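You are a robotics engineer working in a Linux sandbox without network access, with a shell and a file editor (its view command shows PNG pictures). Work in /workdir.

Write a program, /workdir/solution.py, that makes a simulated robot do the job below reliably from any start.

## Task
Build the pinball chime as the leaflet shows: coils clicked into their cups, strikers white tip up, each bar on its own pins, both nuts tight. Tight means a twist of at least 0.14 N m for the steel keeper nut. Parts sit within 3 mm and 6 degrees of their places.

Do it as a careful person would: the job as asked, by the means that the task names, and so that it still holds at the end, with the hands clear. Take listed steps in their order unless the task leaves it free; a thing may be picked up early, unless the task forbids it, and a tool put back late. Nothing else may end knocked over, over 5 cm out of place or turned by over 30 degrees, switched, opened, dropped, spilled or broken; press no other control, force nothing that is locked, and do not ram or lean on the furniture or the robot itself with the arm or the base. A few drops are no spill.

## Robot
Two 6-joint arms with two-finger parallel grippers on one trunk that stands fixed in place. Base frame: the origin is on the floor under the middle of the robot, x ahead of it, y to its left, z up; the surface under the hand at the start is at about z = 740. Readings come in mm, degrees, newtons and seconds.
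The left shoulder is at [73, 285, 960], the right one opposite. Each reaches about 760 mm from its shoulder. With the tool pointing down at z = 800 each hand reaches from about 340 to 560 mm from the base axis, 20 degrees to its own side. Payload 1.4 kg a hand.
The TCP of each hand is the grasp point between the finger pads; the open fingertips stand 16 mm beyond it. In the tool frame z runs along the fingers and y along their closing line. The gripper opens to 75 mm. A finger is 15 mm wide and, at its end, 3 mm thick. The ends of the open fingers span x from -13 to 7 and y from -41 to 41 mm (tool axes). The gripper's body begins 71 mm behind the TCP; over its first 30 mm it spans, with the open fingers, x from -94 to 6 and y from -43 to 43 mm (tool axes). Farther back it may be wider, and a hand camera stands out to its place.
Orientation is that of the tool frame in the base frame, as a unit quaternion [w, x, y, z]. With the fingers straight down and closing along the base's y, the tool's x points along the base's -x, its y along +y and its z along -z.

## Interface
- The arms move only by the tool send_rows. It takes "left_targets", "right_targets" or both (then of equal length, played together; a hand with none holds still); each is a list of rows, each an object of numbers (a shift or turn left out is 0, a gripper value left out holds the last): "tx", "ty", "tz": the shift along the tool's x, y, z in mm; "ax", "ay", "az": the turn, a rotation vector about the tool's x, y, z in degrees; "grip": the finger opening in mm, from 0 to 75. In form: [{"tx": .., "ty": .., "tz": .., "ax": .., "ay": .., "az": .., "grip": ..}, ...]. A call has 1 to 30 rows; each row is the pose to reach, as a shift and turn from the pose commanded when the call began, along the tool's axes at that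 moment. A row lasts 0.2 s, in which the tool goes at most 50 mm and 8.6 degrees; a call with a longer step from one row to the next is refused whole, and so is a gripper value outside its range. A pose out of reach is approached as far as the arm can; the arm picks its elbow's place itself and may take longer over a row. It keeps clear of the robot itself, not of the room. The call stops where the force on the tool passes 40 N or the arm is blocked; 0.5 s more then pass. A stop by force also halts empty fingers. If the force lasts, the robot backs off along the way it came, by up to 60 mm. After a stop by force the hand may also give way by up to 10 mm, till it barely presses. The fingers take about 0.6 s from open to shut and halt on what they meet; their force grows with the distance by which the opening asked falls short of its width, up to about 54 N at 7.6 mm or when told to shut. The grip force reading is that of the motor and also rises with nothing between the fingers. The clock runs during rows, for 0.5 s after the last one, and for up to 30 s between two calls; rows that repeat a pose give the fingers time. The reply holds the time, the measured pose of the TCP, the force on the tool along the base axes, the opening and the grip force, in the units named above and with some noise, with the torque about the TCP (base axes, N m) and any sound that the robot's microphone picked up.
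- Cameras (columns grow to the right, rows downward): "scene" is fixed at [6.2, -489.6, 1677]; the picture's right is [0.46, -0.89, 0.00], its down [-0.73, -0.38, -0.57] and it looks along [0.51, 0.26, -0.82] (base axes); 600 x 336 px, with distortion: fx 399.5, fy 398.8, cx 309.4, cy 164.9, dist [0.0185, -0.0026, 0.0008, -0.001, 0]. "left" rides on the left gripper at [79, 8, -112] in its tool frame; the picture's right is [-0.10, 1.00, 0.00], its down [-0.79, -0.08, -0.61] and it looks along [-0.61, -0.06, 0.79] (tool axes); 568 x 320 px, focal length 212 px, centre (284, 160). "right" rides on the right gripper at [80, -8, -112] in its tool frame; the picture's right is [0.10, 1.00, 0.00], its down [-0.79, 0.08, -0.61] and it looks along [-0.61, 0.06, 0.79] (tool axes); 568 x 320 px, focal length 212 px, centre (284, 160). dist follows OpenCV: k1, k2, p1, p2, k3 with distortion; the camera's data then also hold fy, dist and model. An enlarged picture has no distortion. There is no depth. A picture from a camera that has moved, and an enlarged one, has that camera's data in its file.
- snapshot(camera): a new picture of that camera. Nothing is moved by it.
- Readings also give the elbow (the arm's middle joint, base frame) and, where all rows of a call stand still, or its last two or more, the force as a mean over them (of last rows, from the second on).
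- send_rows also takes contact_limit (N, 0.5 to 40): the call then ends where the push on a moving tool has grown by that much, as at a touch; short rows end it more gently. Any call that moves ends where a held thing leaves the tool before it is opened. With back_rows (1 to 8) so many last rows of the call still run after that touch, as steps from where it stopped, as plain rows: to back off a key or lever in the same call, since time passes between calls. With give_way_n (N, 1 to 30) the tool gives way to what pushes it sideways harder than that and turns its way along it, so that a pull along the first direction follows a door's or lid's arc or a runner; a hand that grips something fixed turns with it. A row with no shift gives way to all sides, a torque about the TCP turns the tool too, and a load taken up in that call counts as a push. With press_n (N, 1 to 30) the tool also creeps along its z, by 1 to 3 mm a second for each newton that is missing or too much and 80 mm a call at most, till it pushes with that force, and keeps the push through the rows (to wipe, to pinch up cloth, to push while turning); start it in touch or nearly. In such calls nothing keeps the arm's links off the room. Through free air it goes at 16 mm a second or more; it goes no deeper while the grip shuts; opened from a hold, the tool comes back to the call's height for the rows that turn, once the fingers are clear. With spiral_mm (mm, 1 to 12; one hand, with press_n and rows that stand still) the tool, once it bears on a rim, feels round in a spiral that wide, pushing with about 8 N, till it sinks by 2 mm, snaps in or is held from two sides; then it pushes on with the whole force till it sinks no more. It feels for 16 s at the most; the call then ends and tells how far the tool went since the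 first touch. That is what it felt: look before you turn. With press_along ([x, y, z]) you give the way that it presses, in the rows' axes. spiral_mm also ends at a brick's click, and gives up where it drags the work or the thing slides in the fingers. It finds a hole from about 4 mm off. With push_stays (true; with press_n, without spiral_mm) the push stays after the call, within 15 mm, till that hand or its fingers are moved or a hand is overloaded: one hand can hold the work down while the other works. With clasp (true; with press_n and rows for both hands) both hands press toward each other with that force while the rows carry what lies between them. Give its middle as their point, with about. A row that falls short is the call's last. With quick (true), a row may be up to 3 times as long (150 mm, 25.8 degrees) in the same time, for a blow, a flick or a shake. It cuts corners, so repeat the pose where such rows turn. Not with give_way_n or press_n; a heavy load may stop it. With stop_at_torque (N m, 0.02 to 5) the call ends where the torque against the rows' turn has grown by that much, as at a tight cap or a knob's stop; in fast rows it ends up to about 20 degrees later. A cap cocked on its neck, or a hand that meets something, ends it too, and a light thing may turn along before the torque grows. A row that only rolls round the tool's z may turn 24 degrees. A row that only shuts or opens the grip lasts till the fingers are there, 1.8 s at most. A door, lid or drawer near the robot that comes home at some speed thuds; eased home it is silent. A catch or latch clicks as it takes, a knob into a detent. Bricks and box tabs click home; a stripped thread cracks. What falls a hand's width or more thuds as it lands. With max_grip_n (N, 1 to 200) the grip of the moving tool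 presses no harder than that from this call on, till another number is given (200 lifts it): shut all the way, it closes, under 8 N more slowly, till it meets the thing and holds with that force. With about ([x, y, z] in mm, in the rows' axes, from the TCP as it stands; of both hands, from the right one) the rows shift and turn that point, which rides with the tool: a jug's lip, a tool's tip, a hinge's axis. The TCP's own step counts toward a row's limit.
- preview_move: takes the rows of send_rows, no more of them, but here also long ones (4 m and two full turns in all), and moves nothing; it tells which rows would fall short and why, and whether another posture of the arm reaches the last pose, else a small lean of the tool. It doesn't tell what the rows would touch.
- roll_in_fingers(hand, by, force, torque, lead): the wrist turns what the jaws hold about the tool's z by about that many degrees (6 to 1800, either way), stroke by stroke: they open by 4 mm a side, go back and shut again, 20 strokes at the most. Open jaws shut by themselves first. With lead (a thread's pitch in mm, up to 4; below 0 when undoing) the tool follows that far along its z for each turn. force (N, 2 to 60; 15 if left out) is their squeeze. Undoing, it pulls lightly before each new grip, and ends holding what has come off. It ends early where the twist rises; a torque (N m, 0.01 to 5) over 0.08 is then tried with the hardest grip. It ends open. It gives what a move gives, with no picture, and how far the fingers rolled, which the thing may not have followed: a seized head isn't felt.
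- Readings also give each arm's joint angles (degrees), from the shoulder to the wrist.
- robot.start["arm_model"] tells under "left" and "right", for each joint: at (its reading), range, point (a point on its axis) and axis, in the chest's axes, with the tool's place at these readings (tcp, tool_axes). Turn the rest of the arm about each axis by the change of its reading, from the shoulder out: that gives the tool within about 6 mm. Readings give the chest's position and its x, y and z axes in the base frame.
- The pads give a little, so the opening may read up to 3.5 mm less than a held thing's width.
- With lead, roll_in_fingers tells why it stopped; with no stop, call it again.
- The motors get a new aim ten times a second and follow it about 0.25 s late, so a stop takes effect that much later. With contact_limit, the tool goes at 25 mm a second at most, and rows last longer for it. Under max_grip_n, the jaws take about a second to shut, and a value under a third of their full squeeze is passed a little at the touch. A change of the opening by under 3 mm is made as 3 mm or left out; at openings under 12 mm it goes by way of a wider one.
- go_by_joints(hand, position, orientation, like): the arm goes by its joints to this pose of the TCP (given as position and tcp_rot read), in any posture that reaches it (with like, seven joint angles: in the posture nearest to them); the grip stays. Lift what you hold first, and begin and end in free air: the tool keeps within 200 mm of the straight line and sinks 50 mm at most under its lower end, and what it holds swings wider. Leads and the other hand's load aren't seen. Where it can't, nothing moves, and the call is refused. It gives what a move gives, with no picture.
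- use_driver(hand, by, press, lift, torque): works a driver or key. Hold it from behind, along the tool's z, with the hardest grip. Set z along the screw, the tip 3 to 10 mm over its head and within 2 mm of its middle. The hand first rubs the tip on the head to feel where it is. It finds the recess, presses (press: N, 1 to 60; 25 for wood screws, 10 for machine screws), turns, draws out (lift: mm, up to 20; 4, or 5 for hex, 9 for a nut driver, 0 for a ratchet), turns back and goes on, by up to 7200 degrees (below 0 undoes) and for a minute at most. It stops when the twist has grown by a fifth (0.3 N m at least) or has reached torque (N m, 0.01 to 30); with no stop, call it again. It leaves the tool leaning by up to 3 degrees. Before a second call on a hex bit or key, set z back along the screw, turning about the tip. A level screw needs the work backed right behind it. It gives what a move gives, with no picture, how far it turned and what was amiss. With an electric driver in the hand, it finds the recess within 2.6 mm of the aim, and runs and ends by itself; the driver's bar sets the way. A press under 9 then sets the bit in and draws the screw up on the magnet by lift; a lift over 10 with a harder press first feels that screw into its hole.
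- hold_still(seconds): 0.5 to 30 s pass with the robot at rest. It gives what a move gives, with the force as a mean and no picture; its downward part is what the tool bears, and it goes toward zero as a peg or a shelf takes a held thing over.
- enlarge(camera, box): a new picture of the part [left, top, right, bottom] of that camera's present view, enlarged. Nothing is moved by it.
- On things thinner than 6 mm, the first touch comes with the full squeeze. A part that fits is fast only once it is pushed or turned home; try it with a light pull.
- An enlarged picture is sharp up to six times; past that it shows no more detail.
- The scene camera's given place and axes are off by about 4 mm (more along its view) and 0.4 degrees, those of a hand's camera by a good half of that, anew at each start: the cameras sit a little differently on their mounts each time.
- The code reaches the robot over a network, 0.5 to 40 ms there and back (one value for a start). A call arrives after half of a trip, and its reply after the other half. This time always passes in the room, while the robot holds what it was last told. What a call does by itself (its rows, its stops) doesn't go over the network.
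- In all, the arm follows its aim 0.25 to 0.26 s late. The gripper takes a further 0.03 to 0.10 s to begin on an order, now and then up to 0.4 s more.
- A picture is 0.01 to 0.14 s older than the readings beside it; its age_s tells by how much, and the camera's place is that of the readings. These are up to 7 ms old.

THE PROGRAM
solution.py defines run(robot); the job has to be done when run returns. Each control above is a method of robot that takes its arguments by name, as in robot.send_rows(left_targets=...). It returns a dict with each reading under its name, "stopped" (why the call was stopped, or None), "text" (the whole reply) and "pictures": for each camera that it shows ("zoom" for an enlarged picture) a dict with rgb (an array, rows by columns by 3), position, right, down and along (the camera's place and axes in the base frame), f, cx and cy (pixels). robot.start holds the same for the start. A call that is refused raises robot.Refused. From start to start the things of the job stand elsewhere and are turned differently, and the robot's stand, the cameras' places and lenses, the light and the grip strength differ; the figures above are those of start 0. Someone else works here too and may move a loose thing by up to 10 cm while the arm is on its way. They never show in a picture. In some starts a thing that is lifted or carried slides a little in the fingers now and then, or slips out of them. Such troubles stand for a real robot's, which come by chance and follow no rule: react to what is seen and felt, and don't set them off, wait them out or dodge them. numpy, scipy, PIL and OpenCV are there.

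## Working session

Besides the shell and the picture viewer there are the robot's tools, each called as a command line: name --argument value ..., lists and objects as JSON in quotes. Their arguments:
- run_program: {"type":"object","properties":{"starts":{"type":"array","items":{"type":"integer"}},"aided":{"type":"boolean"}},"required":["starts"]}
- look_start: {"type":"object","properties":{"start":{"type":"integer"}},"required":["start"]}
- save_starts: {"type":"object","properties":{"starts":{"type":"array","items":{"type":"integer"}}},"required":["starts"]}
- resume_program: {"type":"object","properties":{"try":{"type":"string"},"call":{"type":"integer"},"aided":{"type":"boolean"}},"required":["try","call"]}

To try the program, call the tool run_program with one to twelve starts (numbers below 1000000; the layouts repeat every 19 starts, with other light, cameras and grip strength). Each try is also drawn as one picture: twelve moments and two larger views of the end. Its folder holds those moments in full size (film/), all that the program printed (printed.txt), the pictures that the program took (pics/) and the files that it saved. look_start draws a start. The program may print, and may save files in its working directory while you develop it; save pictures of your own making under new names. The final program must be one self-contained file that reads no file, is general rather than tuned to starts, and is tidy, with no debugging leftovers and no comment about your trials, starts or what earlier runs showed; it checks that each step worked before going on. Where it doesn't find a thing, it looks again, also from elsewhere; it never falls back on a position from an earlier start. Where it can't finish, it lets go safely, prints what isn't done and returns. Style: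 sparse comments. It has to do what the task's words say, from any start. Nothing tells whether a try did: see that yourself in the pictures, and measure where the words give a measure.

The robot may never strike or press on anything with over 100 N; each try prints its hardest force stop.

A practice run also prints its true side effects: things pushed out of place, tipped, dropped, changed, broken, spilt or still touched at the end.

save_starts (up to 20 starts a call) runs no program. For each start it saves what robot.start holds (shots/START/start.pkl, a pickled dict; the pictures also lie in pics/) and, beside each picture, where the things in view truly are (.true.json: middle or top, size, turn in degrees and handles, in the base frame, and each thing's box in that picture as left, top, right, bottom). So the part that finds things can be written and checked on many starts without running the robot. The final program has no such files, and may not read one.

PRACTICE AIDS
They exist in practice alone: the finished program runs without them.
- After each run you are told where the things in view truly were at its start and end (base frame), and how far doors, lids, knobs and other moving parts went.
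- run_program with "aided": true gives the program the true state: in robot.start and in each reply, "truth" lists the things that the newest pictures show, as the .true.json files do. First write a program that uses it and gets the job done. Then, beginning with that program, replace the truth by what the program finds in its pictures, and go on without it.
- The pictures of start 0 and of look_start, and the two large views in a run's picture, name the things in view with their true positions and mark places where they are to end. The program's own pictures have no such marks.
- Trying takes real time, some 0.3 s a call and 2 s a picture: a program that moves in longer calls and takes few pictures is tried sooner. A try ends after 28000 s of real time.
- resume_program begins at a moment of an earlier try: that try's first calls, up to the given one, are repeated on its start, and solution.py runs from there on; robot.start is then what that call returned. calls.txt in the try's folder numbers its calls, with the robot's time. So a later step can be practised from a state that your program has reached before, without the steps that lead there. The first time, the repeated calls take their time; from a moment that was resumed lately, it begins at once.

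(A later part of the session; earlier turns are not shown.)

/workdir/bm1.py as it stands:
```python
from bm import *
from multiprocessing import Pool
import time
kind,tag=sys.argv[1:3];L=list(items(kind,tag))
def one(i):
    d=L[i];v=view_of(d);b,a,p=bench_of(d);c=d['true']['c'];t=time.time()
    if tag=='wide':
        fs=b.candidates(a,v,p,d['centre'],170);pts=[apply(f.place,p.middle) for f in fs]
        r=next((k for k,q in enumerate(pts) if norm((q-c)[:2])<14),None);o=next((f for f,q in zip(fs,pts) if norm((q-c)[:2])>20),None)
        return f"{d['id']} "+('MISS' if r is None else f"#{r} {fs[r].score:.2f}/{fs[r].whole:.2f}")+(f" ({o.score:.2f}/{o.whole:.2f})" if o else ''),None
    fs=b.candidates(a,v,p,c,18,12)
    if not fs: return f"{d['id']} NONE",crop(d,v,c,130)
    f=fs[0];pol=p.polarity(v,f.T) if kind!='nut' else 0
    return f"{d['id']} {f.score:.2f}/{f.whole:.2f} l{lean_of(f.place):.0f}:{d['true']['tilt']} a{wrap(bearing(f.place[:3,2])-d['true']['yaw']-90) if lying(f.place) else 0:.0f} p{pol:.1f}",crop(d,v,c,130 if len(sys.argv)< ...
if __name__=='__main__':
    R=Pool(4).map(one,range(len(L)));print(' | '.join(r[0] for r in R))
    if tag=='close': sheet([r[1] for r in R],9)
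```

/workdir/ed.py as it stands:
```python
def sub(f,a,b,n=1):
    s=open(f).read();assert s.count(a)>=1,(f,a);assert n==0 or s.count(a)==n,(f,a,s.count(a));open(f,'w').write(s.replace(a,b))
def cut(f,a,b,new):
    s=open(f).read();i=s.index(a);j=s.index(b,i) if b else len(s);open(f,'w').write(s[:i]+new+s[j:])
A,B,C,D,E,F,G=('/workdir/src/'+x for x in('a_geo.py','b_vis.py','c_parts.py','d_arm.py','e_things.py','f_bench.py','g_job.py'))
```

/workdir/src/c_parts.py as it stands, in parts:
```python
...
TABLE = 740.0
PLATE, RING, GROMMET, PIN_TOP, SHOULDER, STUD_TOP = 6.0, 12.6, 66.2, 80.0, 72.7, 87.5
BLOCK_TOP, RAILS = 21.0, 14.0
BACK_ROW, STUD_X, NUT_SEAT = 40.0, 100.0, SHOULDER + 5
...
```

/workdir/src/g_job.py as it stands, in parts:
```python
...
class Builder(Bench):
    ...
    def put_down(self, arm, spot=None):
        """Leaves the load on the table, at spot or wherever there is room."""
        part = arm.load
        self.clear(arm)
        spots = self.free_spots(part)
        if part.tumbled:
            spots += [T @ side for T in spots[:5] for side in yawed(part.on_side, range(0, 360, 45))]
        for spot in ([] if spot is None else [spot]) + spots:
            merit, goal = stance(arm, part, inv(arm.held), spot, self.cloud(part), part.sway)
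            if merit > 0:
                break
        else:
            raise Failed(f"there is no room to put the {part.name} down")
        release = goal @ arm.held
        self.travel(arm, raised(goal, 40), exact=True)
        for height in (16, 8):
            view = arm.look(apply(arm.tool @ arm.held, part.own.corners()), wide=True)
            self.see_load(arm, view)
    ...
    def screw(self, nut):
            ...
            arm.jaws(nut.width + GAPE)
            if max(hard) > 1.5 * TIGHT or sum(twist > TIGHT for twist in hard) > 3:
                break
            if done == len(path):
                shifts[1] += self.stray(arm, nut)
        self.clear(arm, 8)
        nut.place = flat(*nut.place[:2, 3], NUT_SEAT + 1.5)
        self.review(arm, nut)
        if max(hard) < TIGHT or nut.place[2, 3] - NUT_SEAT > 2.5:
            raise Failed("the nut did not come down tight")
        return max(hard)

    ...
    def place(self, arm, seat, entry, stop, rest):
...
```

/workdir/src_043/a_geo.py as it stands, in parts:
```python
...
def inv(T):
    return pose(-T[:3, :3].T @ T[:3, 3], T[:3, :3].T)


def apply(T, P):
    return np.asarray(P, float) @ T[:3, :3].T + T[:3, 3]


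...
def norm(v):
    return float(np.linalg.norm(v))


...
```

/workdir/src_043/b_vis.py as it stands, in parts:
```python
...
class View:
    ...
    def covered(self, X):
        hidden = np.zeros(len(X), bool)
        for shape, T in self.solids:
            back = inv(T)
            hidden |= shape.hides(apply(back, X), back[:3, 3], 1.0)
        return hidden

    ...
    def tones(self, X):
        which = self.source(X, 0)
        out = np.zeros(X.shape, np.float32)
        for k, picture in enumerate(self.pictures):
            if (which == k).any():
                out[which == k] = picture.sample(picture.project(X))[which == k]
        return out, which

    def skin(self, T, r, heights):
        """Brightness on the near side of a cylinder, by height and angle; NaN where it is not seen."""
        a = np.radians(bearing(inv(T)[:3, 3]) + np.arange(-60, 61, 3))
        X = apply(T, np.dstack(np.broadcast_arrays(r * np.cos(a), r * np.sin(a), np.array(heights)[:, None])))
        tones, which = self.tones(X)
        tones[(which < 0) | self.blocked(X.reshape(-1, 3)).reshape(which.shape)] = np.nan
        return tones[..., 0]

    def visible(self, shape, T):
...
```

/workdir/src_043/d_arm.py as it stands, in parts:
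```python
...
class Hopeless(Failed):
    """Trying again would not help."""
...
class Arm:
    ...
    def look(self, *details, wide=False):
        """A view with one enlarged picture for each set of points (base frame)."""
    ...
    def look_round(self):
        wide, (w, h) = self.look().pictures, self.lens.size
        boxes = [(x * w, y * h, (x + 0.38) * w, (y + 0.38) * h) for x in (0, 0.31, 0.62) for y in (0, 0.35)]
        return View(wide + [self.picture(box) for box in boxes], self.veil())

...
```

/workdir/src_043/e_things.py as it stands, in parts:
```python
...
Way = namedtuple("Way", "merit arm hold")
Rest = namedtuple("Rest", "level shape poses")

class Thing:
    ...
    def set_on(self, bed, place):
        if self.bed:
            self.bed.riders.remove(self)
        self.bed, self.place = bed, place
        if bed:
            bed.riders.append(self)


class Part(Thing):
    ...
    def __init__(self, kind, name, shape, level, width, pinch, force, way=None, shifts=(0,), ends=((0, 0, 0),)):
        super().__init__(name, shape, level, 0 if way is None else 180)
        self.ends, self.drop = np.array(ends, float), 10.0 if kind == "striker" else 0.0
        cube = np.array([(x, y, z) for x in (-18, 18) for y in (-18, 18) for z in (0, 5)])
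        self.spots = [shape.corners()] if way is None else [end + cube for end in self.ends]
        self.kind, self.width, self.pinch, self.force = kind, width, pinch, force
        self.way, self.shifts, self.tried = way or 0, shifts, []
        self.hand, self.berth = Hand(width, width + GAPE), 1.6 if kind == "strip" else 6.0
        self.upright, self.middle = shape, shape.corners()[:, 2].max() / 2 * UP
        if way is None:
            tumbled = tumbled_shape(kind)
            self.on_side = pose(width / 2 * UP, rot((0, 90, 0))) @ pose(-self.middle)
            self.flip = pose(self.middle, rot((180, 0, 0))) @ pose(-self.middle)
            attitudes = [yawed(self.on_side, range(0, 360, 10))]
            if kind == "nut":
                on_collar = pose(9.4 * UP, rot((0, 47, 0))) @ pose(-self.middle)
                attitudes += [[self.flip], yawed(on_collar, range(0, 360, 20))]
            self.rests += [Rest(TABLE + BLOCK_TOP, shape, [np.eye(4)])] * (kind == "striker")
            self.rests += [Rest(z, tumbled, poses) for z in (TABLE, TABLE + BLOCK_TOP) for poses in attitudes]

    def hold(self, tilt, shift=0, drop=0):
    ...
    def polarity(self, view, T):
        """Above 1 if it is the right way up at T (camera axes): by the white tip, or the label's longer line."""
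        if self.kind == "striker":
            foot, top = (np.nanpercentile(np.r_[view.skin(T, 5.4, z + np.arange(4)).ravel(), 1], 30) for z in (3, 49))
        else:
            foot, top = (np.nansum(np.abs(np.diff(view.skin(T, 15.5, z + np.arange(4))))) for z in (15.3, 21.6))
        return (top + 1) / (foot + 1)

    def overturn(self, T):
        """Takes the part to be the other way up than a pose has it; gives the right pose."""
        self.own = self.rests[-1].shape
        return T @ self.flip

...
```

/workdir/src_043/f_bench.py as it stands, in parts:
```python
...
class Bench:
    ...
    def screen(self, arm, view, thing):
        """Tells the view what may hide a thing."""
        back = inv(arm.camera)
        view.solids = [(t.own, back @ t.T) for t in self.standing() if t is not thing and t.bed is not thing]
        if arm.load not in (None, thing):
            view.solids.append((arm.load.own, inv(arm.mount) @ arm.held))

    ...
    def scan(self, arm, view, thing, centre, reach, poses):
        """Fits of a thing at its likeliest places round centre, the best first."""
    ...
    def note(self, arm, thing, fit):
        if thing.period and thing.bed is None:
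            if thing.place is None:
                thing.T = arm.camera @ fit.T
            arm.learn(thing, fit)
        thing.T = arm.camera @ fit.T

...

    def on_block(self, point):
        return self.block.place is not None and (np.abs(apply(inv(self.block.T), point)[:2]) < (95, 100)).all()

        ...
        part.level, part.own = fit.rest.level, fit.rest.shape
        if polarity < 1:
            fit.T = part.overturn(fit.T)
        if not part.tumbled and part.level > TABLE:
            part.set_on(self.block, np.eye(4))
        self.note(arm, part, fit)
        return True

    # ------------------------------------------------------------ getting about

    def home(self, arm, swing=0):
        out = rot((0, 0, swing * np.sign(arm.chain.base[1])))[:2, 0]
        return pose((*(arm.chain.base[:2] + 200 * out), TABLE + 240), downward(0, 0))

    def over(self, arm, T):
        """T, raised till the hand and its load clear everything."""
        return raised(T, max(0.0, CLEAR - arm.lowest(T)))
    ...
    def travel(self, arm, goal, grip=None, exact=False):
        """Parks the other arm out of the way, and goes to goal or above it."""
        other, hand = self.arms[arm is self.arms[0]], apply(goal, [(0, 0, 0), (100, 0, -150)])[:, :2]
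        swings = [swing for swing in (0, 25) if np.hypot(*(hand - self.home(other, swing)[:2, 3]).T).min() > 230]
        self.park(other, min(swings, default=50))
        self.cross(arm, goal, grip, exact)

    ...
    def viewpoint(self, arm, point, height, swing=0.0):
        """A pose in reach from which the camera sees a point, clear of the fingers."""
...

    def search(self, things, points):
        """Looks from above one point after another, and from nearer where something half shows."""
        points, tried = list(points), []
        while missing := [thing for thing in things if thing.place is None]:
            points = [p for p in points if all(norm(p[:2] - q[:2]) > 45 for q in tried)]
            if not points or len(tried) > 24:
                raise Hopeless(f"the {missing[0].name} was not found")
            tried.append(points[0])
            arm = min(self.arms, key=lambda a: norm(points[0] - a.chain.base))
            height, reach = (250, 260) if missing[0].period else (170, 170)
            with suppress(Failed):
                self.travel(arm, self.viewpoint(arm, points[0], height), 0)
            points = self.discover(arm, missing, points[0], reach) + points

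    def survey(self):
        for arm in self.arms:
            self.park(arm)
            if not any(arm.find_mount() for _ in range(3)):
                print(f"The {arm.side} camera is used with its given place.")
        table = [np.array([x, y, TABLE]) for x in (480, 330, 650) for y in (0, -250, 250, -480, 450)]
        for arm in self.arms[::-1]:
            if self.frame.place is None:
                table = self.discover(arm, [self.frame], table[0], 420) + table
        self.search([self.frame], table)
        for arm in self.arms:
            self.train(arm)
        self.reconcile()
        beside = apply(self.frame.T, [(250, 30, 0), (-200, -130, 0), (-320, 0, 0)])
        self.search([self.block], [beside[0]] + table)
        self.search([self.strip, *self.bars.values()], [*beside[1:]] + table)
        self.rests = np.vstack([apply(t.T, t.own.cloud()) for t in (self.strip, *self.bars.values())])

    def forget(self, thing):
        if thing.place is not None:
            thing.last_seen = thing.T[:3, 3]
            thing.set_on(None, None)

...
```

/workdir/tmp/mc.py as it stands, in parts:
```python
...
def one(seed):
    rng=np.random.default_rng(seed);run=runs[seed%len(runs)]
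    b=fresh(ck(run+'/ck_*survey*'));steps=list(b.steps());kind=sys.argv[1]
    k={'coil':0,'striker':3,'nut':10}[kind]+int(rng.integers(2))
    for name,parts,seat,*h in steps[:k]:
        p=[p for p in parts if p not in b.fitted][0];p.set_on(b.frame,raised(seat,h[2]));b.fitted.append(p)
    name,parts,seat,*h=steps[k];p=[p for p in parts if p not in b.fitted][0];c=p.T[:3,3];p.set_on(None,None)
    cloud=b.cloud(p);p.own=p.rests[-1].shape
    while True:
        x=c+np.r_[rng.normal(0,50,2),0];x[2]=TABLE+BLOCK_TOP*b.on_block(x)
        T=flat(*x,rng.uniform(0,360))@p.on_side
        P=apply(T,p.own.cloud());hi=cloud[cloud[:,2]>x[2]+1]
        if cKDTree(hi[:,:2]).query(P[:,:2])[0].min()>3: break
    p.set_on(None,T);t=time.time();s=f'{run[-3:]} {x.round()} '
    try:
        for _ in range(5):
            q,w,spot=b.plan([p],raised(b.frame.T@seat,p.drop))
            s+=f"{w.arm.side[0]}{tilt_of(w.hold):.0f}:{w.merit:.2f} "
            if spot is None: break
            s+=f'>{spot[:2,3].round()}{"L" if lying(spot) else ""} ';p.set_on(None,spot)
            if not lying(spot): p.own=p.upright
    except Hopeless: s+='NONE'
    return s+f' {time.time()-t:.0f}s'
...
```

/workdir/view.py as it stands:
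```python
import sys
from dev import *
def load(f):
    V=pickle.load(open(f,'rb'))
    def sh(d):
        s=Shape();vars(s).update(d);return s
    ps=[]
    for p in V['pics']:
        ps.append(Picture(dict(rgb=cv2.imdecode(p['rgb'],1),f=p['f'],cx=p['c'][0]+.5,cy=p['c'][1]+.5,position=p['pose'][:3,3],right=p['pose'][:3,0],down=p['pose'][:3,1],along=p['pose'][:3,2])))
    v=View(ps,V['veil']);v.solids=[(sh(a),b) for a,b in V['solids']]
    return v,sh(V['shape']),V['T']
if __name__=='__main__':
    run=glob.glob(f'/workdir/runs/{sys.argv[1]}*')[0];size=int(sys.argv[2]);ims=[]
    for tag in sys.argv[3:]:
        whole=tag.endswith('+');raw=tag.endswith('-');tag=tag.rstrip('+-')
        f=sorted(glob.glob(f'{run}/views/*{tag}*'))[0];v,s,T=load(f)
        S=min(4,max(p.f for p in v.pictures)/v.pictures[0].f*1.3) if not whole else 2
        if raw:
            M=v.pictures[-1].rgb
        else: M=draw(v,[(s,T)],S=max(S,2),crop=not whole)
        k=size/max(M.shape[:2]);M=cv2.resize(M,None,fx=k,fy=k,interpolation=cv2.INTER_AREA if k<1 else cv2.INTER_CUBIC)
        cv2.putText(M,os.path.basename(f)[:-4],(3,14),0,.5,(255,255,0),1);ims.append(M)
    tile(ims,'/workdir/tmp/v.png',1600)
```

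```bash
cd /workdir && sed 's/  */ /g; s/array//g; s/ F \[.*//; s/send_rows . [0-9]*r \[[^]]*\]//; s/ M=.*q=\[[^]]*\]//' runs/043_start178/log.txt | awk '/#513 PRINT/{f=1} /#6[2-9][0-9] /{f=0} f' | grep -v "sees frame\|wait" | cut -c1-175 | head -32; python3 view.py 043_start178 520 0555_long+ 0578_long+ 0581_long+
```

```text
#513 PRINT Trying again: the long bar was lost from sight.
 #523 discover ['long bar'] ['0.79/0.54', '0.56/0.51', '0.46/0.33', '0.53/0.30', '0.65/0.30', '0.63/0.29', '0.43/0.23', '0.24/0.20'] [([442.16, 335.87, 757.35])]
 #532 discover ['long bar'] ['0.96/0.55', '0.57/0.45', '0.49/0.32', '0.48/0.32', '0.45/0.32', '0.46/0.28', '0.24/0.18', '0.00/0.00'] [([559.67, 109.37, 740.17])]
 #542 discover ['long bar'] ['0.73/0.38', '0.37/0.23', '0.35/0.21', '0.35/0.21', '0.24/0.20', '0.22/0.18', '0.17/0.15', '0.00/0.00'] [([554.67, 123.31, 740.15])]
 #551 l sees long bar 0.79 n=114 d=None at [320.62 269.76 754.04 0.01 -0.06 12.4 ]
 #551 discover ['long bar'] ['0.79/0.66', '0.65/0.57', '0.78/0.52', '0.66/0.48', '0.54/0.36', '0.65/0.30', '0.26/0.17', '0.24/0.16'] []
#551 PLAN long bar [320.62 269.76 754.04] left merit 0.14 tilt 0 [ 0. 0. 10.] None 1.2 s
 #555 MISSED long bar [(0.48, 77), (0.41, 131), (0.46, 124), (0.38, 140), (0.37, 76), (0.33, 64), (0.46, 80), (0.34, 59)]
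 #558 l sees long bar 0.66 n=69 d=[ 2.42 17.15 1. -0.05 0. 0.3 ] at [318.92 286.4 754.8 -0.07 -0.08 12.69]
 #562 l sees long bar 0.58 n=92 d=[ -0.71 -17.28 -2.89 -0.07 -0.03 0.18] at [322.52 269.2 752.2 -0.16 -0.17 12.85]
 #566 l sees long bar 0.55 n=78 d=[ 4.74 -0.28 0.51 0.05 0.01 -0.87] at [326.49 269.7 752.67 -0.06 -0.17 12.06]
 #570 l sees long bar 0.56 n=71 d=[-4.23 19.02 -1.37 0.15 -0.01 0.3 ] at [318.67 287.26 751.58 0.07 -0.23 12.34]
 #574 l sees long bar 0.67 n=69 d=[ -0.29 -41.33 0.7 -0.01 0.01 0.87] at [327.35 246.74 752.46 0.07 -0.27 13.21]
 #578 MISSED long bar [(0.49, 78), (0.51, 78), (0.52, 74), (0.48, 78), (0.53, 71), (0.34, 54), (0.39, 67), (0.5, 70)]
 #581 MISSED long bar [(0.47, 78), (0.47, 78), (0.34, 132), (0.32, 78), (0.36, 62), (0.49, 61), (0.34, 66), (0.4, 64)]
#581 PRINT Trying again: the long bar was lost from sight.
 #591 l sees long bar 0.77 n=172 d=None at [440.56 333.99 755.26 0.23 -0.21 81.93]
 #591 discover ['long bar'] ['0.77/0.72', '0.68/0.62', '0.71/0.50', '0.43/0.37', '0.53/0.34', '0.34/0.31', '0.55/0.30', '0.37/0.25'] []
#591 PLAN long bar [440.56 333.99 755.26] left merit 0.87 tilt 0 [ 0. 0. 10.] None 0.5 s
 #595 l sees long bar 0.81 n=132 d=[-0.43 -0.38 1.01 0.5 0.02 -0.2 ] at [440.85 333.94 755.81 0.63 0.21 81.75]
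 #599 l sees long bar 0.83 n=132 d=[-0.82 0.94 0.13 0.23 0.02 -0.05] at [440.22 333.22 755.72 0.73 0.38 81.68]
 #603 l sees long bar 0.81 n=133 d=[-0.18 0.21 -0.12 0.11 0.01 -0.14] at [440.58 332.97 755.48 0.73 0.4 81.52]
 #607 l sees long bar 0.80 n=109 d=[ 0.21 0.04 -0.3 -0.01 0.01 0.17] at [441.08 333.05 755.14 0.65 0.32 81.66]
 #610 TRUTH long chime bar [460. 153. 846.] -65.0 1
 #614 load long bar True 0.85 n=102 d=[ 0.11 0.19 -0.71 -0.03 0.15 -0. ] y=[-0.81 0.04 8.43]
 #614 OFFSET [-2.03 -5.44 39.68 -0.46 0.37 -0.18]
```

View /workdir/tmp/v.png

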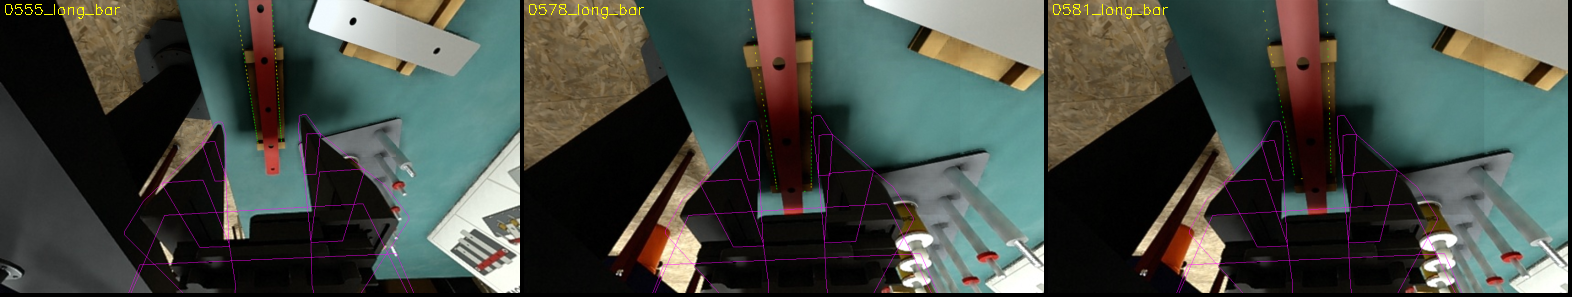

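```bash
cd /workdir && sed 's/  */ /g; s/array//g; s/send_rows . [0-9]*r \[[^]]*\]//; s/ M=.*q=\[[^]]*\]//' runs/043_start178/log.txt | awk '/#100[0-9] /{f=1} /#10[7-9][0-9] /{f=0} f' | grep -v "wait" | cut -c1-150 | head -34; python3 view.py 043_start178 400 1027_nut
```

```text
 #1002 l sees nut 0.81 n=86 d=[ 1.17 1.76 -2.73 -0.02 -0.03 -0. ] at [487.95 218.44 821.1 0.16 0.1 -10.93]
 #1002 STRAY [ 0.16 -0.12 -0.49] z 5.82
 #1005 l sees nut 0.80 n=86 d=[ 0.51 0.53 -2.69 -0.03 -0.01 0. ] at [487.08 217.36 821.14 0.15 0.12 -10.93]
 #1005 STRAY [ 0.13 -0.18 -0.21] z 5.82
 #1007 TRUTH steel keeper nut [488. 213. 824.] -54.0 0
 #1007 TWIST 0.055 [ 2.8 -1.1 1.2] 18.4 59.3 [-54.0]
 #1010 l sees nut 0.82 n=86 d=[ 0.9 1.87 -3.07 0.01 -0.02 -0. ] at [487.71 218.6 820.77 0.19 0.1 -10.93]
 #1010 STRAY [ 0.13 0.2 -0.44] z 5.82
 #1014 l sees nut 0.79 n=86 d=[ 0.24 0.18 -2.9 -0.02 -0.02 0. ] at [486.75 217.06 820.93 0.16 0.11 -10.93]
 #1014 STRAY [-0.67 0.06 -0.46] z 5.82
 #1016 t=1157.6  p=[486.3, 209.5, 845.3] F=[2.5, 0.3, -0.1] stopped in row 3 (left hand): the torque grew by the amount asked; the commanded pose is n
 #1016 TWIST 0.013 [ 2.5 0.3 -0.1] 18.4 58.9 [-64.0]
 #1016 TWIST 0.013 [ 2.5 0.3 -0.1] 18.4 58.9 [-64.0]
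 #1017 TWIST 0.15 [-0.8 -0.3 0.2] 18.4 59.2 [-72.0]
 #1018 TWIST 0.209 [-1.6 -0.8 0.3] 18.4 59.0 [-79.0]
 #1019 TWIST 0.261 [-1.1 -1.2 0.3] 18.4 59.4 [-86.0]
 #1020 TWIST 0.371 [ 1.3 -1.1 -0.3] 18.4 59.0 [-92.0]
 #1027 l sees frame 0.69 n=396 d=[ 0.24 0.04 0.6 0.11 -0.54 0.27] at [494.03 109.04 740.35 -0.12 -0.26 -64.44]
 #1027 l sees nut 0.79 n=86 d=[ 0.99 -0.47 1.26 0.06 0.02 -0. ] at [485.46 216.37 820.36 -0.05 -0.27 -64.44]
#1027 PRINT Trying again: the nut did not come down tight.
#1027 STROKES left 0 180.0
 #1031 l sees frame 0.69 n=390 d=[-0.23 -0.47 0.18 -0.11 0.07 -0.06] at [493.57 109.22 740.39 -0.14 -0.12 -64.51]
 #1031 l sees nut 0.79 n=86 d=[-0.04 -0.17 0.14 0.01 0. -0. ] at [485.14 216.45 820.66 -0.07 -0.14 -64.51]
 #1036 l sees frame 0.71 n=439 d=[-0.83 0.83 -0.31 0.02 0.1 0.14] at [493.85 110.02 740.1 -0.06 -0.05 -64.42]
 #1036 l sees nut 0.85 n=81 d=[-0.88 0.4 0.25 0.04 0.01 0. ] at [485.25 218.06 820.81 0.05 -0.08 -64.42]
 #1040 l sees frame 0.70 n=456 d=[-0.06 0.21 -0.05 0.02 -0.01 0.06] at [493.87 109.92 740.04 -0.04 -0.07 -64.4 ]
 #1040 l sees nut 0.80 n=85 d=[-0.12 -0.03 -0.71 0.02 -0.02 -0. ] at [485.13 218.05 820.05 0.08 -0.12 -64.4 ]
 #1044 l sees frame 0.70 n=443 d=[ 0.16 -0.25 -0.24 -0.02 0.13 -0.21] at [493.81 109.62 739.9 0.02 0.03 -64.6 ]
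 #1044 l sees nut 0.81 n=87 d=[ 0.11 0.25 -1.18 -0. -0.01 -0. ] at [485.79 217.65 818.93 0.13 -0.02 -64.6 ]
 #1049 l sees frame 0.72 n=443 d=[ 0.08 -0.39 -0.06 0.03 0.08 0.03] at [493.66 109.4 739.93 0.08 0.07 -64.57]
 #1049 l sees nut 0.82 n=87 d=[-0.03 0. -0.04 0.01 -0.02 0. ] at [485.55 217.36 819.05 0.19 -0.02 -64.57]
 #1053 l sees nut 0.83 n=87 d=[ 0.46 1.31 0.07 -0. -0.03 0. ] at [486.94 217.51 819.12 0.17 -0.04 -64.57]
 #1053 STRAY [1.37 0.21 0.82] z 1.23
 #1055 t=1203.8  p=[486.8, 211.5, 839.9] F=[-1.7, -0.5, -0.1] stopped in row 2 (left hand): the torque grew by the amount asked; the commanded pose is
```

```bash
cd /workdir && python3 - <<'E'
from ed import *
sub(B,'''        """Brightness on the near side of a cylinder, by height and angle; NaN where it is not seen."""''','''        """The three tones on the near side of a cylinder, by height and angle; NaN where it is not seen."""''')
sub(B,"        return tones[..., 0]\n","        return np.moveaxis(tones, -1, 0)\n")
sub(E,'''Rest = namedtuple("Rest", "level shape poses")''','''Rest = namedtuple("Rest", "level shape poses sunk", defaults=[0])''')
sub(E,'''            self.rests += [Rest(TABLE + BLOCK_TOP, shape, [np.eye(4)])] * (kind == "striker")
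            self.rests += [Rest(z, tumbled, poses) for z in (TABLE, TABLE + BLOCK_TOP) for poses in attitudes]
''','''            grounds = TABLE + np.array([0, PLATE, BLOCK_TOP])
            self.rests = [Rest(level, shape, [np.eye(4)], grounds[-1] - level)] * (kind == "striker")
            self.rests += [Rest(z, shape, [np.eye(4)]) for z in grounds]
            self.rests += [Rest(z, tumbled, poses) for z in grounds for poses in attitudes]
''')
cut(E,'''        if self.kind == "striker":
            foot, top =''','''    def overturn''','''        if self.kind == "striker":
            skins = (view.skin(T, 5.4, z + np.arange(4)) for z in (3, 49))
            whites = (light * (np.hypot(red, yellow) < 0.45 * light) for light, red, yellow in skins)
            foot, top = (np.nanpercentile(np.append(white, 1), 30) + 10 for white in whites)
        else:
            foot, top = (np.nansum(np.abs(np.diff(view.skin(T, 15.5, z + np.arange(4))[0]))) + 1 for z in (15.3, 21.6))
        return top / foot

''')
cut(F,'''    def on_block(self, point):''','''    # ------------------------------------------------------------ getting about''','''    def ground(self, point):
        """The height at which a round part would come to rest there."""
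        for bed in (self.block, self.frame):
            slab = bed.own.boxes[0]
            if bed.place is not None and (np.abs(apply(inv(bed.T), point)[:2]) < slab[3:5]).all():
                return TABLE + slab[5]
        return TABLE

    def possible(self, view, thing, fit):
        """Whether a part found so rests on something, and not inside or under another thing."""
        if not isinstance(thing, Part):
            return True
        top = apply(fit.place, thing.middle)
        top[2] = apply(fit.place, thing.own.marks[:, :3])[:, 2].max()
        resting = thing.period or self.ground(top) == fit.rest.level + fit.rest.sunk
        return resting and not view.covered(apply(fit.T @ inv(fit.place), [top]))[0]

    def candidates(self, arm, view, thing, centre, reach, sectors=1):
        """Good fits of a lost thing, in all the ways that it may have come to rest; the most complete first."""
        self.screen(arm, view, thing)
        steps = np.linspace(-reach, reach, 5)
        grounds = {self.ground(centre + (x, y, 0)) for x in steps for y in steps}
        rests, fits = [rest for rest in thing.rests if thing.period or rest.level + rest.sunk in grounds], []
        for rest, poses in [(r, p) for r in rests for p in np.array_split(r.poses, sectors) if len(p)]:
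            thing.own = rest.shape
            for fit in self.scan(arm, view, thing, np.r_[centre[:2], rest.level], reach, poses):
                fit.rest, fit.place = rest, arm.camera @ fit.T
                if fit.good and self.possible(view, thing, fit):
                    fits.append(fit)
        return sorted(fits, key=lambda fit: -fit.whole - fit.score)

    def discover(self, arm, things, centre, reach):
        """Searches all that the hand camera sees; gives the places where something shows only in part."""
        view, hints = arm.look_round(), []
        for thing in things:
            fits = self.candidates(arm, view, thing, centre, reach)
            if not thing.period:
                points = [apply(fit.place, thing.middle) for fit in fits if fit.whole > 0.35]
                points = [p for k, p in enumerate(points) if all(norm(p - q) > 20 for q in points[:k])]
                points.sort(key=lambda p: norm(p - thing.last_seen) > 90)
                any(self.examine(arm, thing, point) for point in points[:4])
                continue
            least = (0.58, 0.58) if isinstance(thing, Part) else (0.66, 0.3)
            sure = next((fit for fit in fits if fit.score > least[0] and fit.whole > least[1]), None)
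            if sure:
                thing.level = sure.rest.level
                self.note(arm, thing, sure)
            else:
                hints += [fit.place[:3, 3] for fit in fits if fit.score > 0.65][:1]
        return hints

    def examine(self, arm, part, point):
        """Looks closely at what may be a lost round part, to tell how it lies."""
        for swing in (0, 45, -45):
            with suppress(Failed):
                self.travel(arm, self.viewpoint(arm, point, 120, swing), 75)
            view = arm.look(point + 38 * np.vstack([np.eye(3), -np.eye(3)]))
            fits = self.candidates(arm, view, part, point, 18, 12)
            if not fits:
                return False
            fit = fits[0]
            polarity = np.inf if part.kind == "nut" else part.polarity(view, fit.T)
            if fit.score > 0.6 and fit.whole > 0.45 and not 0.8 < polarity < 1.25:
                break
        else:
            return False
        part.level, part.own = fit.rest.level, fit.rest.shape
        if polarity < 1:
            fit.T = part.overturn(fit.T)
        if not part.tumbled and part.level + fit.rest.sunk == TABLE + BLOCK_TOP:
            part.set_on(self.block, np.eye(4))
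        self.note(arm, part, fit)
        return True

''')
cut(F,'''    def search(self, things, points):''','''    def survey(self):''','''    def search(self, things, points):
        """Looks from above one point after another, and again where something half shows."""
        looks, tried = [np.r_[point[:2], 0] for point in points], []
        while missing := [thing for thing in things if thing.place is None]:
            looks = [look for look in looks if all(norm(look - other) > 45 for other in tried)]
            if not looks or len(tried) > 30:
                raise Hopeless(f"the {missing[0].name} was not found")
            tried.append(looks[0])
            point, swing = np.r_[looks[0][:2], TABLE], looks[0][2]
            arm = min(self.arms, key=lambda a: norm(point - a.chain.base))
            height, reach = (250, 260) if missing[0].period else (170, 170)
            with suppress(Failed):
                self.travel(arm, self.viewpoint(arm, point, height - swing, swing), 0)
            hints = self.discover(arm, missing, point, reach)
            looks = [np.r_[hint[:2], swing] for swing in (0, 50) for hint in hints] + looks

''')
sub(G,'''        if part.tumbled:
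            self.forget(part)

''','''        if part.tumbled:
            self.forget(part)
            self.examine(arm, part, apply(left, part.middle))

''')
sub(G,"nut.place[2, 3] - NUT_SEAT > 2.5","nut.place[2, 3] - NUT_SEAT > 3.2")
E
grep -n "on_block" src/*.py e1[268].py hook.py | cut -c1-100; sed -i 's/b.on_block(x)/(b.ground(x)>750)/' tmp/mc.py; time python3 bm1.py striker close
```

```text
src/f_bench.py:17:        on_block, on_rest = TABLE + BLOCK_TOP, TABLE + RAILS
src/f_bench.py:18:        self.coils = [Part("coil", "coil", coil_shape(), on_block, 31, (27, 2), 60
src/f_bench.py:20:        self.nuts = [Part("nut", "nut", nut_shape(), on_block, 20, (9.5, 12), 25) 
180.1 0.85/0.77 l89:90 a-179 p2.6 | 180.2 0.81/0.75 l90:90 a-179 p2.0 | 180.3 0.82/0.74 l90:90 a-179 p2.6 | 180.13 0.73/0.63 l90:90 a-178 p2.5 | 180.14 0.84/0.79 l90:90 a-178 p2.3 | 180.15 0.74/0.59 l90:90 a-179 p2.3 | 181.1 0.78/0.67 l90:90 a179 p2.7 | 181.2 0.71/0.61 l90:90 a-178 p3.2 | 181.3 0.81/0.75 l90:90 a-180 p2.6 | 181.5 0.57/0.21 l90:69 a179 p1.1 | 181.6 0.62/0.41 l90:69 a-7 p0.9 | 181.7 0.61/0.48 l90:69 a-176 p25.1 | 181.17 0.87/0.85 l90:90 a178 p1.6 | 181.18 0.86/0.76 l90:90 a179 p1.7 | 181.19 0.89/0.61 l90:90 a179 p3.7 | 183.1 0.76/0.66 l90:90 a-178 p2.6 | 183.2 0.65/0.60 l90:90 a-179 p2.9 | 183.3 0.73/0.73 l89:90 a-179 p2.7 | 183.5 0.76/0.65 l90:90 a-180 p2.2 | 183.6 0.79/0.76 l90:90 a-180 p2.2 | 183.7 0.82/0.77 l89:90 a180 p2.2 | 183.17 0.75/0.56 l90:90 a-180 p2.2 | 183.18 0.76/0.76 l90:90 a-179 p2.1 | 183.19 0.86/0.77 l89:90 a180 p2.0 | 184.9 0.82/0.78 l89:90 a179 p3.0 | 184.10 0.82/0.79 l90:90 a180 p2.5 | 184.11 0.79/0.71 l90:90 a179 p2.6 | 186.1 0.88/0.87 l90:90 a-179 p2.4 | 186.2 0.77/0.75 l90:90 a-180 p1.2 | 186.3 0.73/0.56 l89:90 a-180 p2.6 | 186.13 0.84/0.84 l90:90 a180 p2.3 |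 186.14 0.81/0.75 l90:90 a180 p2.5 | 186.15 0.82/0.76 l90:90 a180 p2.5 | 190.1 0.91/0.90 l90:90 a-179 p1.8 | 190.2 0.87/0.85 l90:90 a-179 p2.2 | 190.3 0.85/0.84 l89:90 a-179 p1.8 | 190.5 0.79/0.75 l89:90 a2 p25.0 | 190.6 0.76/0.72 l89:90 a2 p21.3 | 190.7 0.83/0.82 l89:90 a2 p2.0 | 190.17 0.71/0.24 l90:90 a2 p1.0 | 190.18 0.82/0.27 l90:90 a-179 p1.0 | 190.19 0.83/0.38 l90:90 a-179 p1.1
real	1m20.421s
user	2m33.472s
sys	0m0.239s
```

```bash
cd /workdir && python3 bm1.py nut wide; python3 bm1.py nut close
```

```text
180.4 #0 0.59/0.53 | 180.8 #0 0.63/0.62 | 181.8 #0 0.65/0.63 | 181.12 #0 0.77/0.76 | 182.0 #0 0.73/0.71 (0.59/0.44) | 183.8 #0 0.57/0.56 | 183.12 #0 0.63/0.62 | 184.0 #0 0.63/0.62 (0.58/0.46) | 184.4 #0 0.66/0.65 | 185.0 #0 0.64/0.62 (0.61/0.47) | 185.4 #0 0.67/0.65 (0.57/0.45) | 186.4 #0 0.80/0.74 (0.56/0.36) | 186.8 #0 0.71/0.69 | 190.8 #0 0.68/0.61 (0.72/0.53) | 190.12 #0 0.80/0.73
180.5 0.76/0.71 l0:0 a0 p0.0 | 180.6 0.67/0.60 l0:0 a0 p0.0 | 180.7 0.79/0.78 l0:0 a0 p0.0 | 180.9 0.85/0.84 l0:0 a0 p0.0 | 180.10 0.78/0.77 l0:0 a0 p0.0 | 180.11 0.75/0.70 l0:0 a0 p0.0 | 181.9 0.87/0.86 l0:0 a0 p0.0 | 181.10 0.70/0.68 l0:0 a0 p0.0 | 181.11 0.82/0.81 l0:0 a0 p0.0 | 181.13 0.89/0.85 l0:0 a0 p0.0 | 181.14 0.85/0.84 l0:0 a0 p0.0 | 181.15 0.85/0.82 l0:0 a0 p0.0 | 182.1 0.89/0.87 l0:0 a0 p0.0 | 182.2 0.79/0.78 l0:0 a0 p0.0 | 182.3 0.86/0.85 l0:0 a0 p0.0 | 183.9 0.71/0.71 l0:0 a0 p0.0 | 183.10 0.56/0.53 l0:0 a0 p0.0 | 183.11 0.71/0.71 l0:0 a0 p0.0 | 183.13 0.91/0.89 l0:0 a0 p0.0 | 183.14 0.80/0.77 l0:0 a0 p0.0 | 183.15 0.82/0.75 l0:0 a0 p0.0 | 184.1 0.83/0.80 l0:0 a0 p0.0 | 184.2 0.74/0.72 l0:0 a0 p0.0 | 184.3 0.83/0.82 l0:0 a0 p0.0 | 184.5 0.87/0.85 l0:0 a0 p0.0 | 184.6 0.87/0.86 l0:0 a0 p0.0 | 184.7 0.83/0.81 l0:0 a0 p0.0 | 185.1 0.83/0.83 l0:0 a0 p0.0 | 185.2 0.71/0.70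 l0:0 a0 p0.0 | 185.3 0.81/0.81 l0:0 a0 p0.0 | 185.5 0.83/0.81 l0:0 a0 p0.0 | 185.6 0.82/0.79 l0:0 a0 p0.0 | 185.7 0.88/0.88 l0:0 a0 p0.0 | 186.5 0.77/0.76 l90:90 a-1 p0.0 | 186.6 0.72/0.70 l90:90 a-1 p0.0 | 186.7 0.74/0.66 l91:90 a-1 p0.0 | 186.9 0.89/0.85 l0:0 a0 p0.0 | 186.10 0.86/0.84 l0:0 a0 p0.0 | 186.11 0.82/0.78 l0:0 a0 p0.0 | 190.9 0.80/0.76 l46:45 a163 p0.0 | 190.10 0.77/0.76 l46:45 a164 p0.0 | 190.11 0.83/0.81 l47:45 a165 p0.0 | 190.13 0.90/0.88 l0:0 a0 p0.0 | 190.14 0.86/0.83 l0:0 a0 p0.0 | 190.15 0.84/0.80 l0:0 a0 p0.0
```

```bash
cd /workdir; ls; wc -l src/*.py; awk 'length>120' src/*.py | wc -l; cat mk.sh; cat e12.py; cat rs.sh; cat lg.sh
```

```text
__pycache__
ba0.py
bm.py
bm1.py
cal1.py
cal2.py
cal3.py
cal4.py
dev.py
e1.py
e10.py
e11.py
e12.py
e13.py
e14.py
e15.py
e16.py
e17.py
e18.py
e19.py
e2.py
e3.py
e4.py
e5.py
e6.py
e7.py
e8.py
e9.py
ed.py
f1.py
f2.py
f3.py
hook.py
id1.py
id2.py
k2.py
kin.py
lay.py
lg.sh
mk.sh
mont.py
mos.py
p1.py
pics
q1.py
q10.py
q11.py
q12.py
q13.py
q14.py
q15.py
q2.py
q3.py
q4.py
q5.py
q6.py
q7.py
q8.py
q9.py
r1.py
r2.py
rs.sh
runs
s1.py
s2.py
sc.py
shots
solution.py
src
src_027
src_028
src_031
src_034
src_043
start0
t1.py
tmp
view.py
  106 src/a_geo.py
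  331 src/b_vis.py
  155 src/c_parts.py
  315 src/d_arm.py
  165 src/e_things.py
  302 src/f_bench.py
  495 src/g_job.py
 1869 total
0
#!/bin/sh
cd /workdir; cat src/*.py hook.py "$@" > solution.py; python3 -m py_compile solution.py
def run(robot):
    b=begin(robot,globals().get('VERBOSE',1))
    try:
        steps=list(b.steps());n=len(b.fitted)
        if n>10: print(b.screw(b.fitted[-1]))
        b.steps=lambda:steps[n:];b.survey=lambda:0
        class W: pass
        _s=_state
        def st(o,memo):
            if o is b:
                k=vars(b).pop('steps'),vars(b).pop('survey')
                try: return _s(o,memo)
                finally: b.steps,b.survey=k
            return _s(o,memo)
        globals()['_state']=st
        b.build();b.retire();say('DONE',both=True)
    except SystemExit: pass
    except Exception: say(_tb.format_exc());print(_tb.format_exc()[-120:])
#!/bin/sh
# short story of a run
for d in /workdir/runs/$1*; do echo "== ${d##*/}"; grep "${2:-RECONCILE\|PRINT\|DROPPED\|stopped\|short by}" $d/log.txt | sed 's/  */ /g; s/array//g; s/np.float64//g; s/ p=\[.*q=\[[^]]*\]//; s/send_rows . [0-9]*r \[[^]]*\]//' | cut -c1-${3:-150} | head -${4:-14}; done
#!/bin/sh
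grep -v "sees \| load \|discover" /workdir/runs/$1*/log.txt | sed 's/ F \[.*//; s/  */ /g; s/send_rows . [0-9]*r \[[^]]*\]//; s/array//g; s/ M=\[[^]]*\]//; s/hand out of reach, approached as far as the arm can//; s/; the commanded pose.*//; s/{.send_rows.*//' | cut -c1-${2:-150}
```

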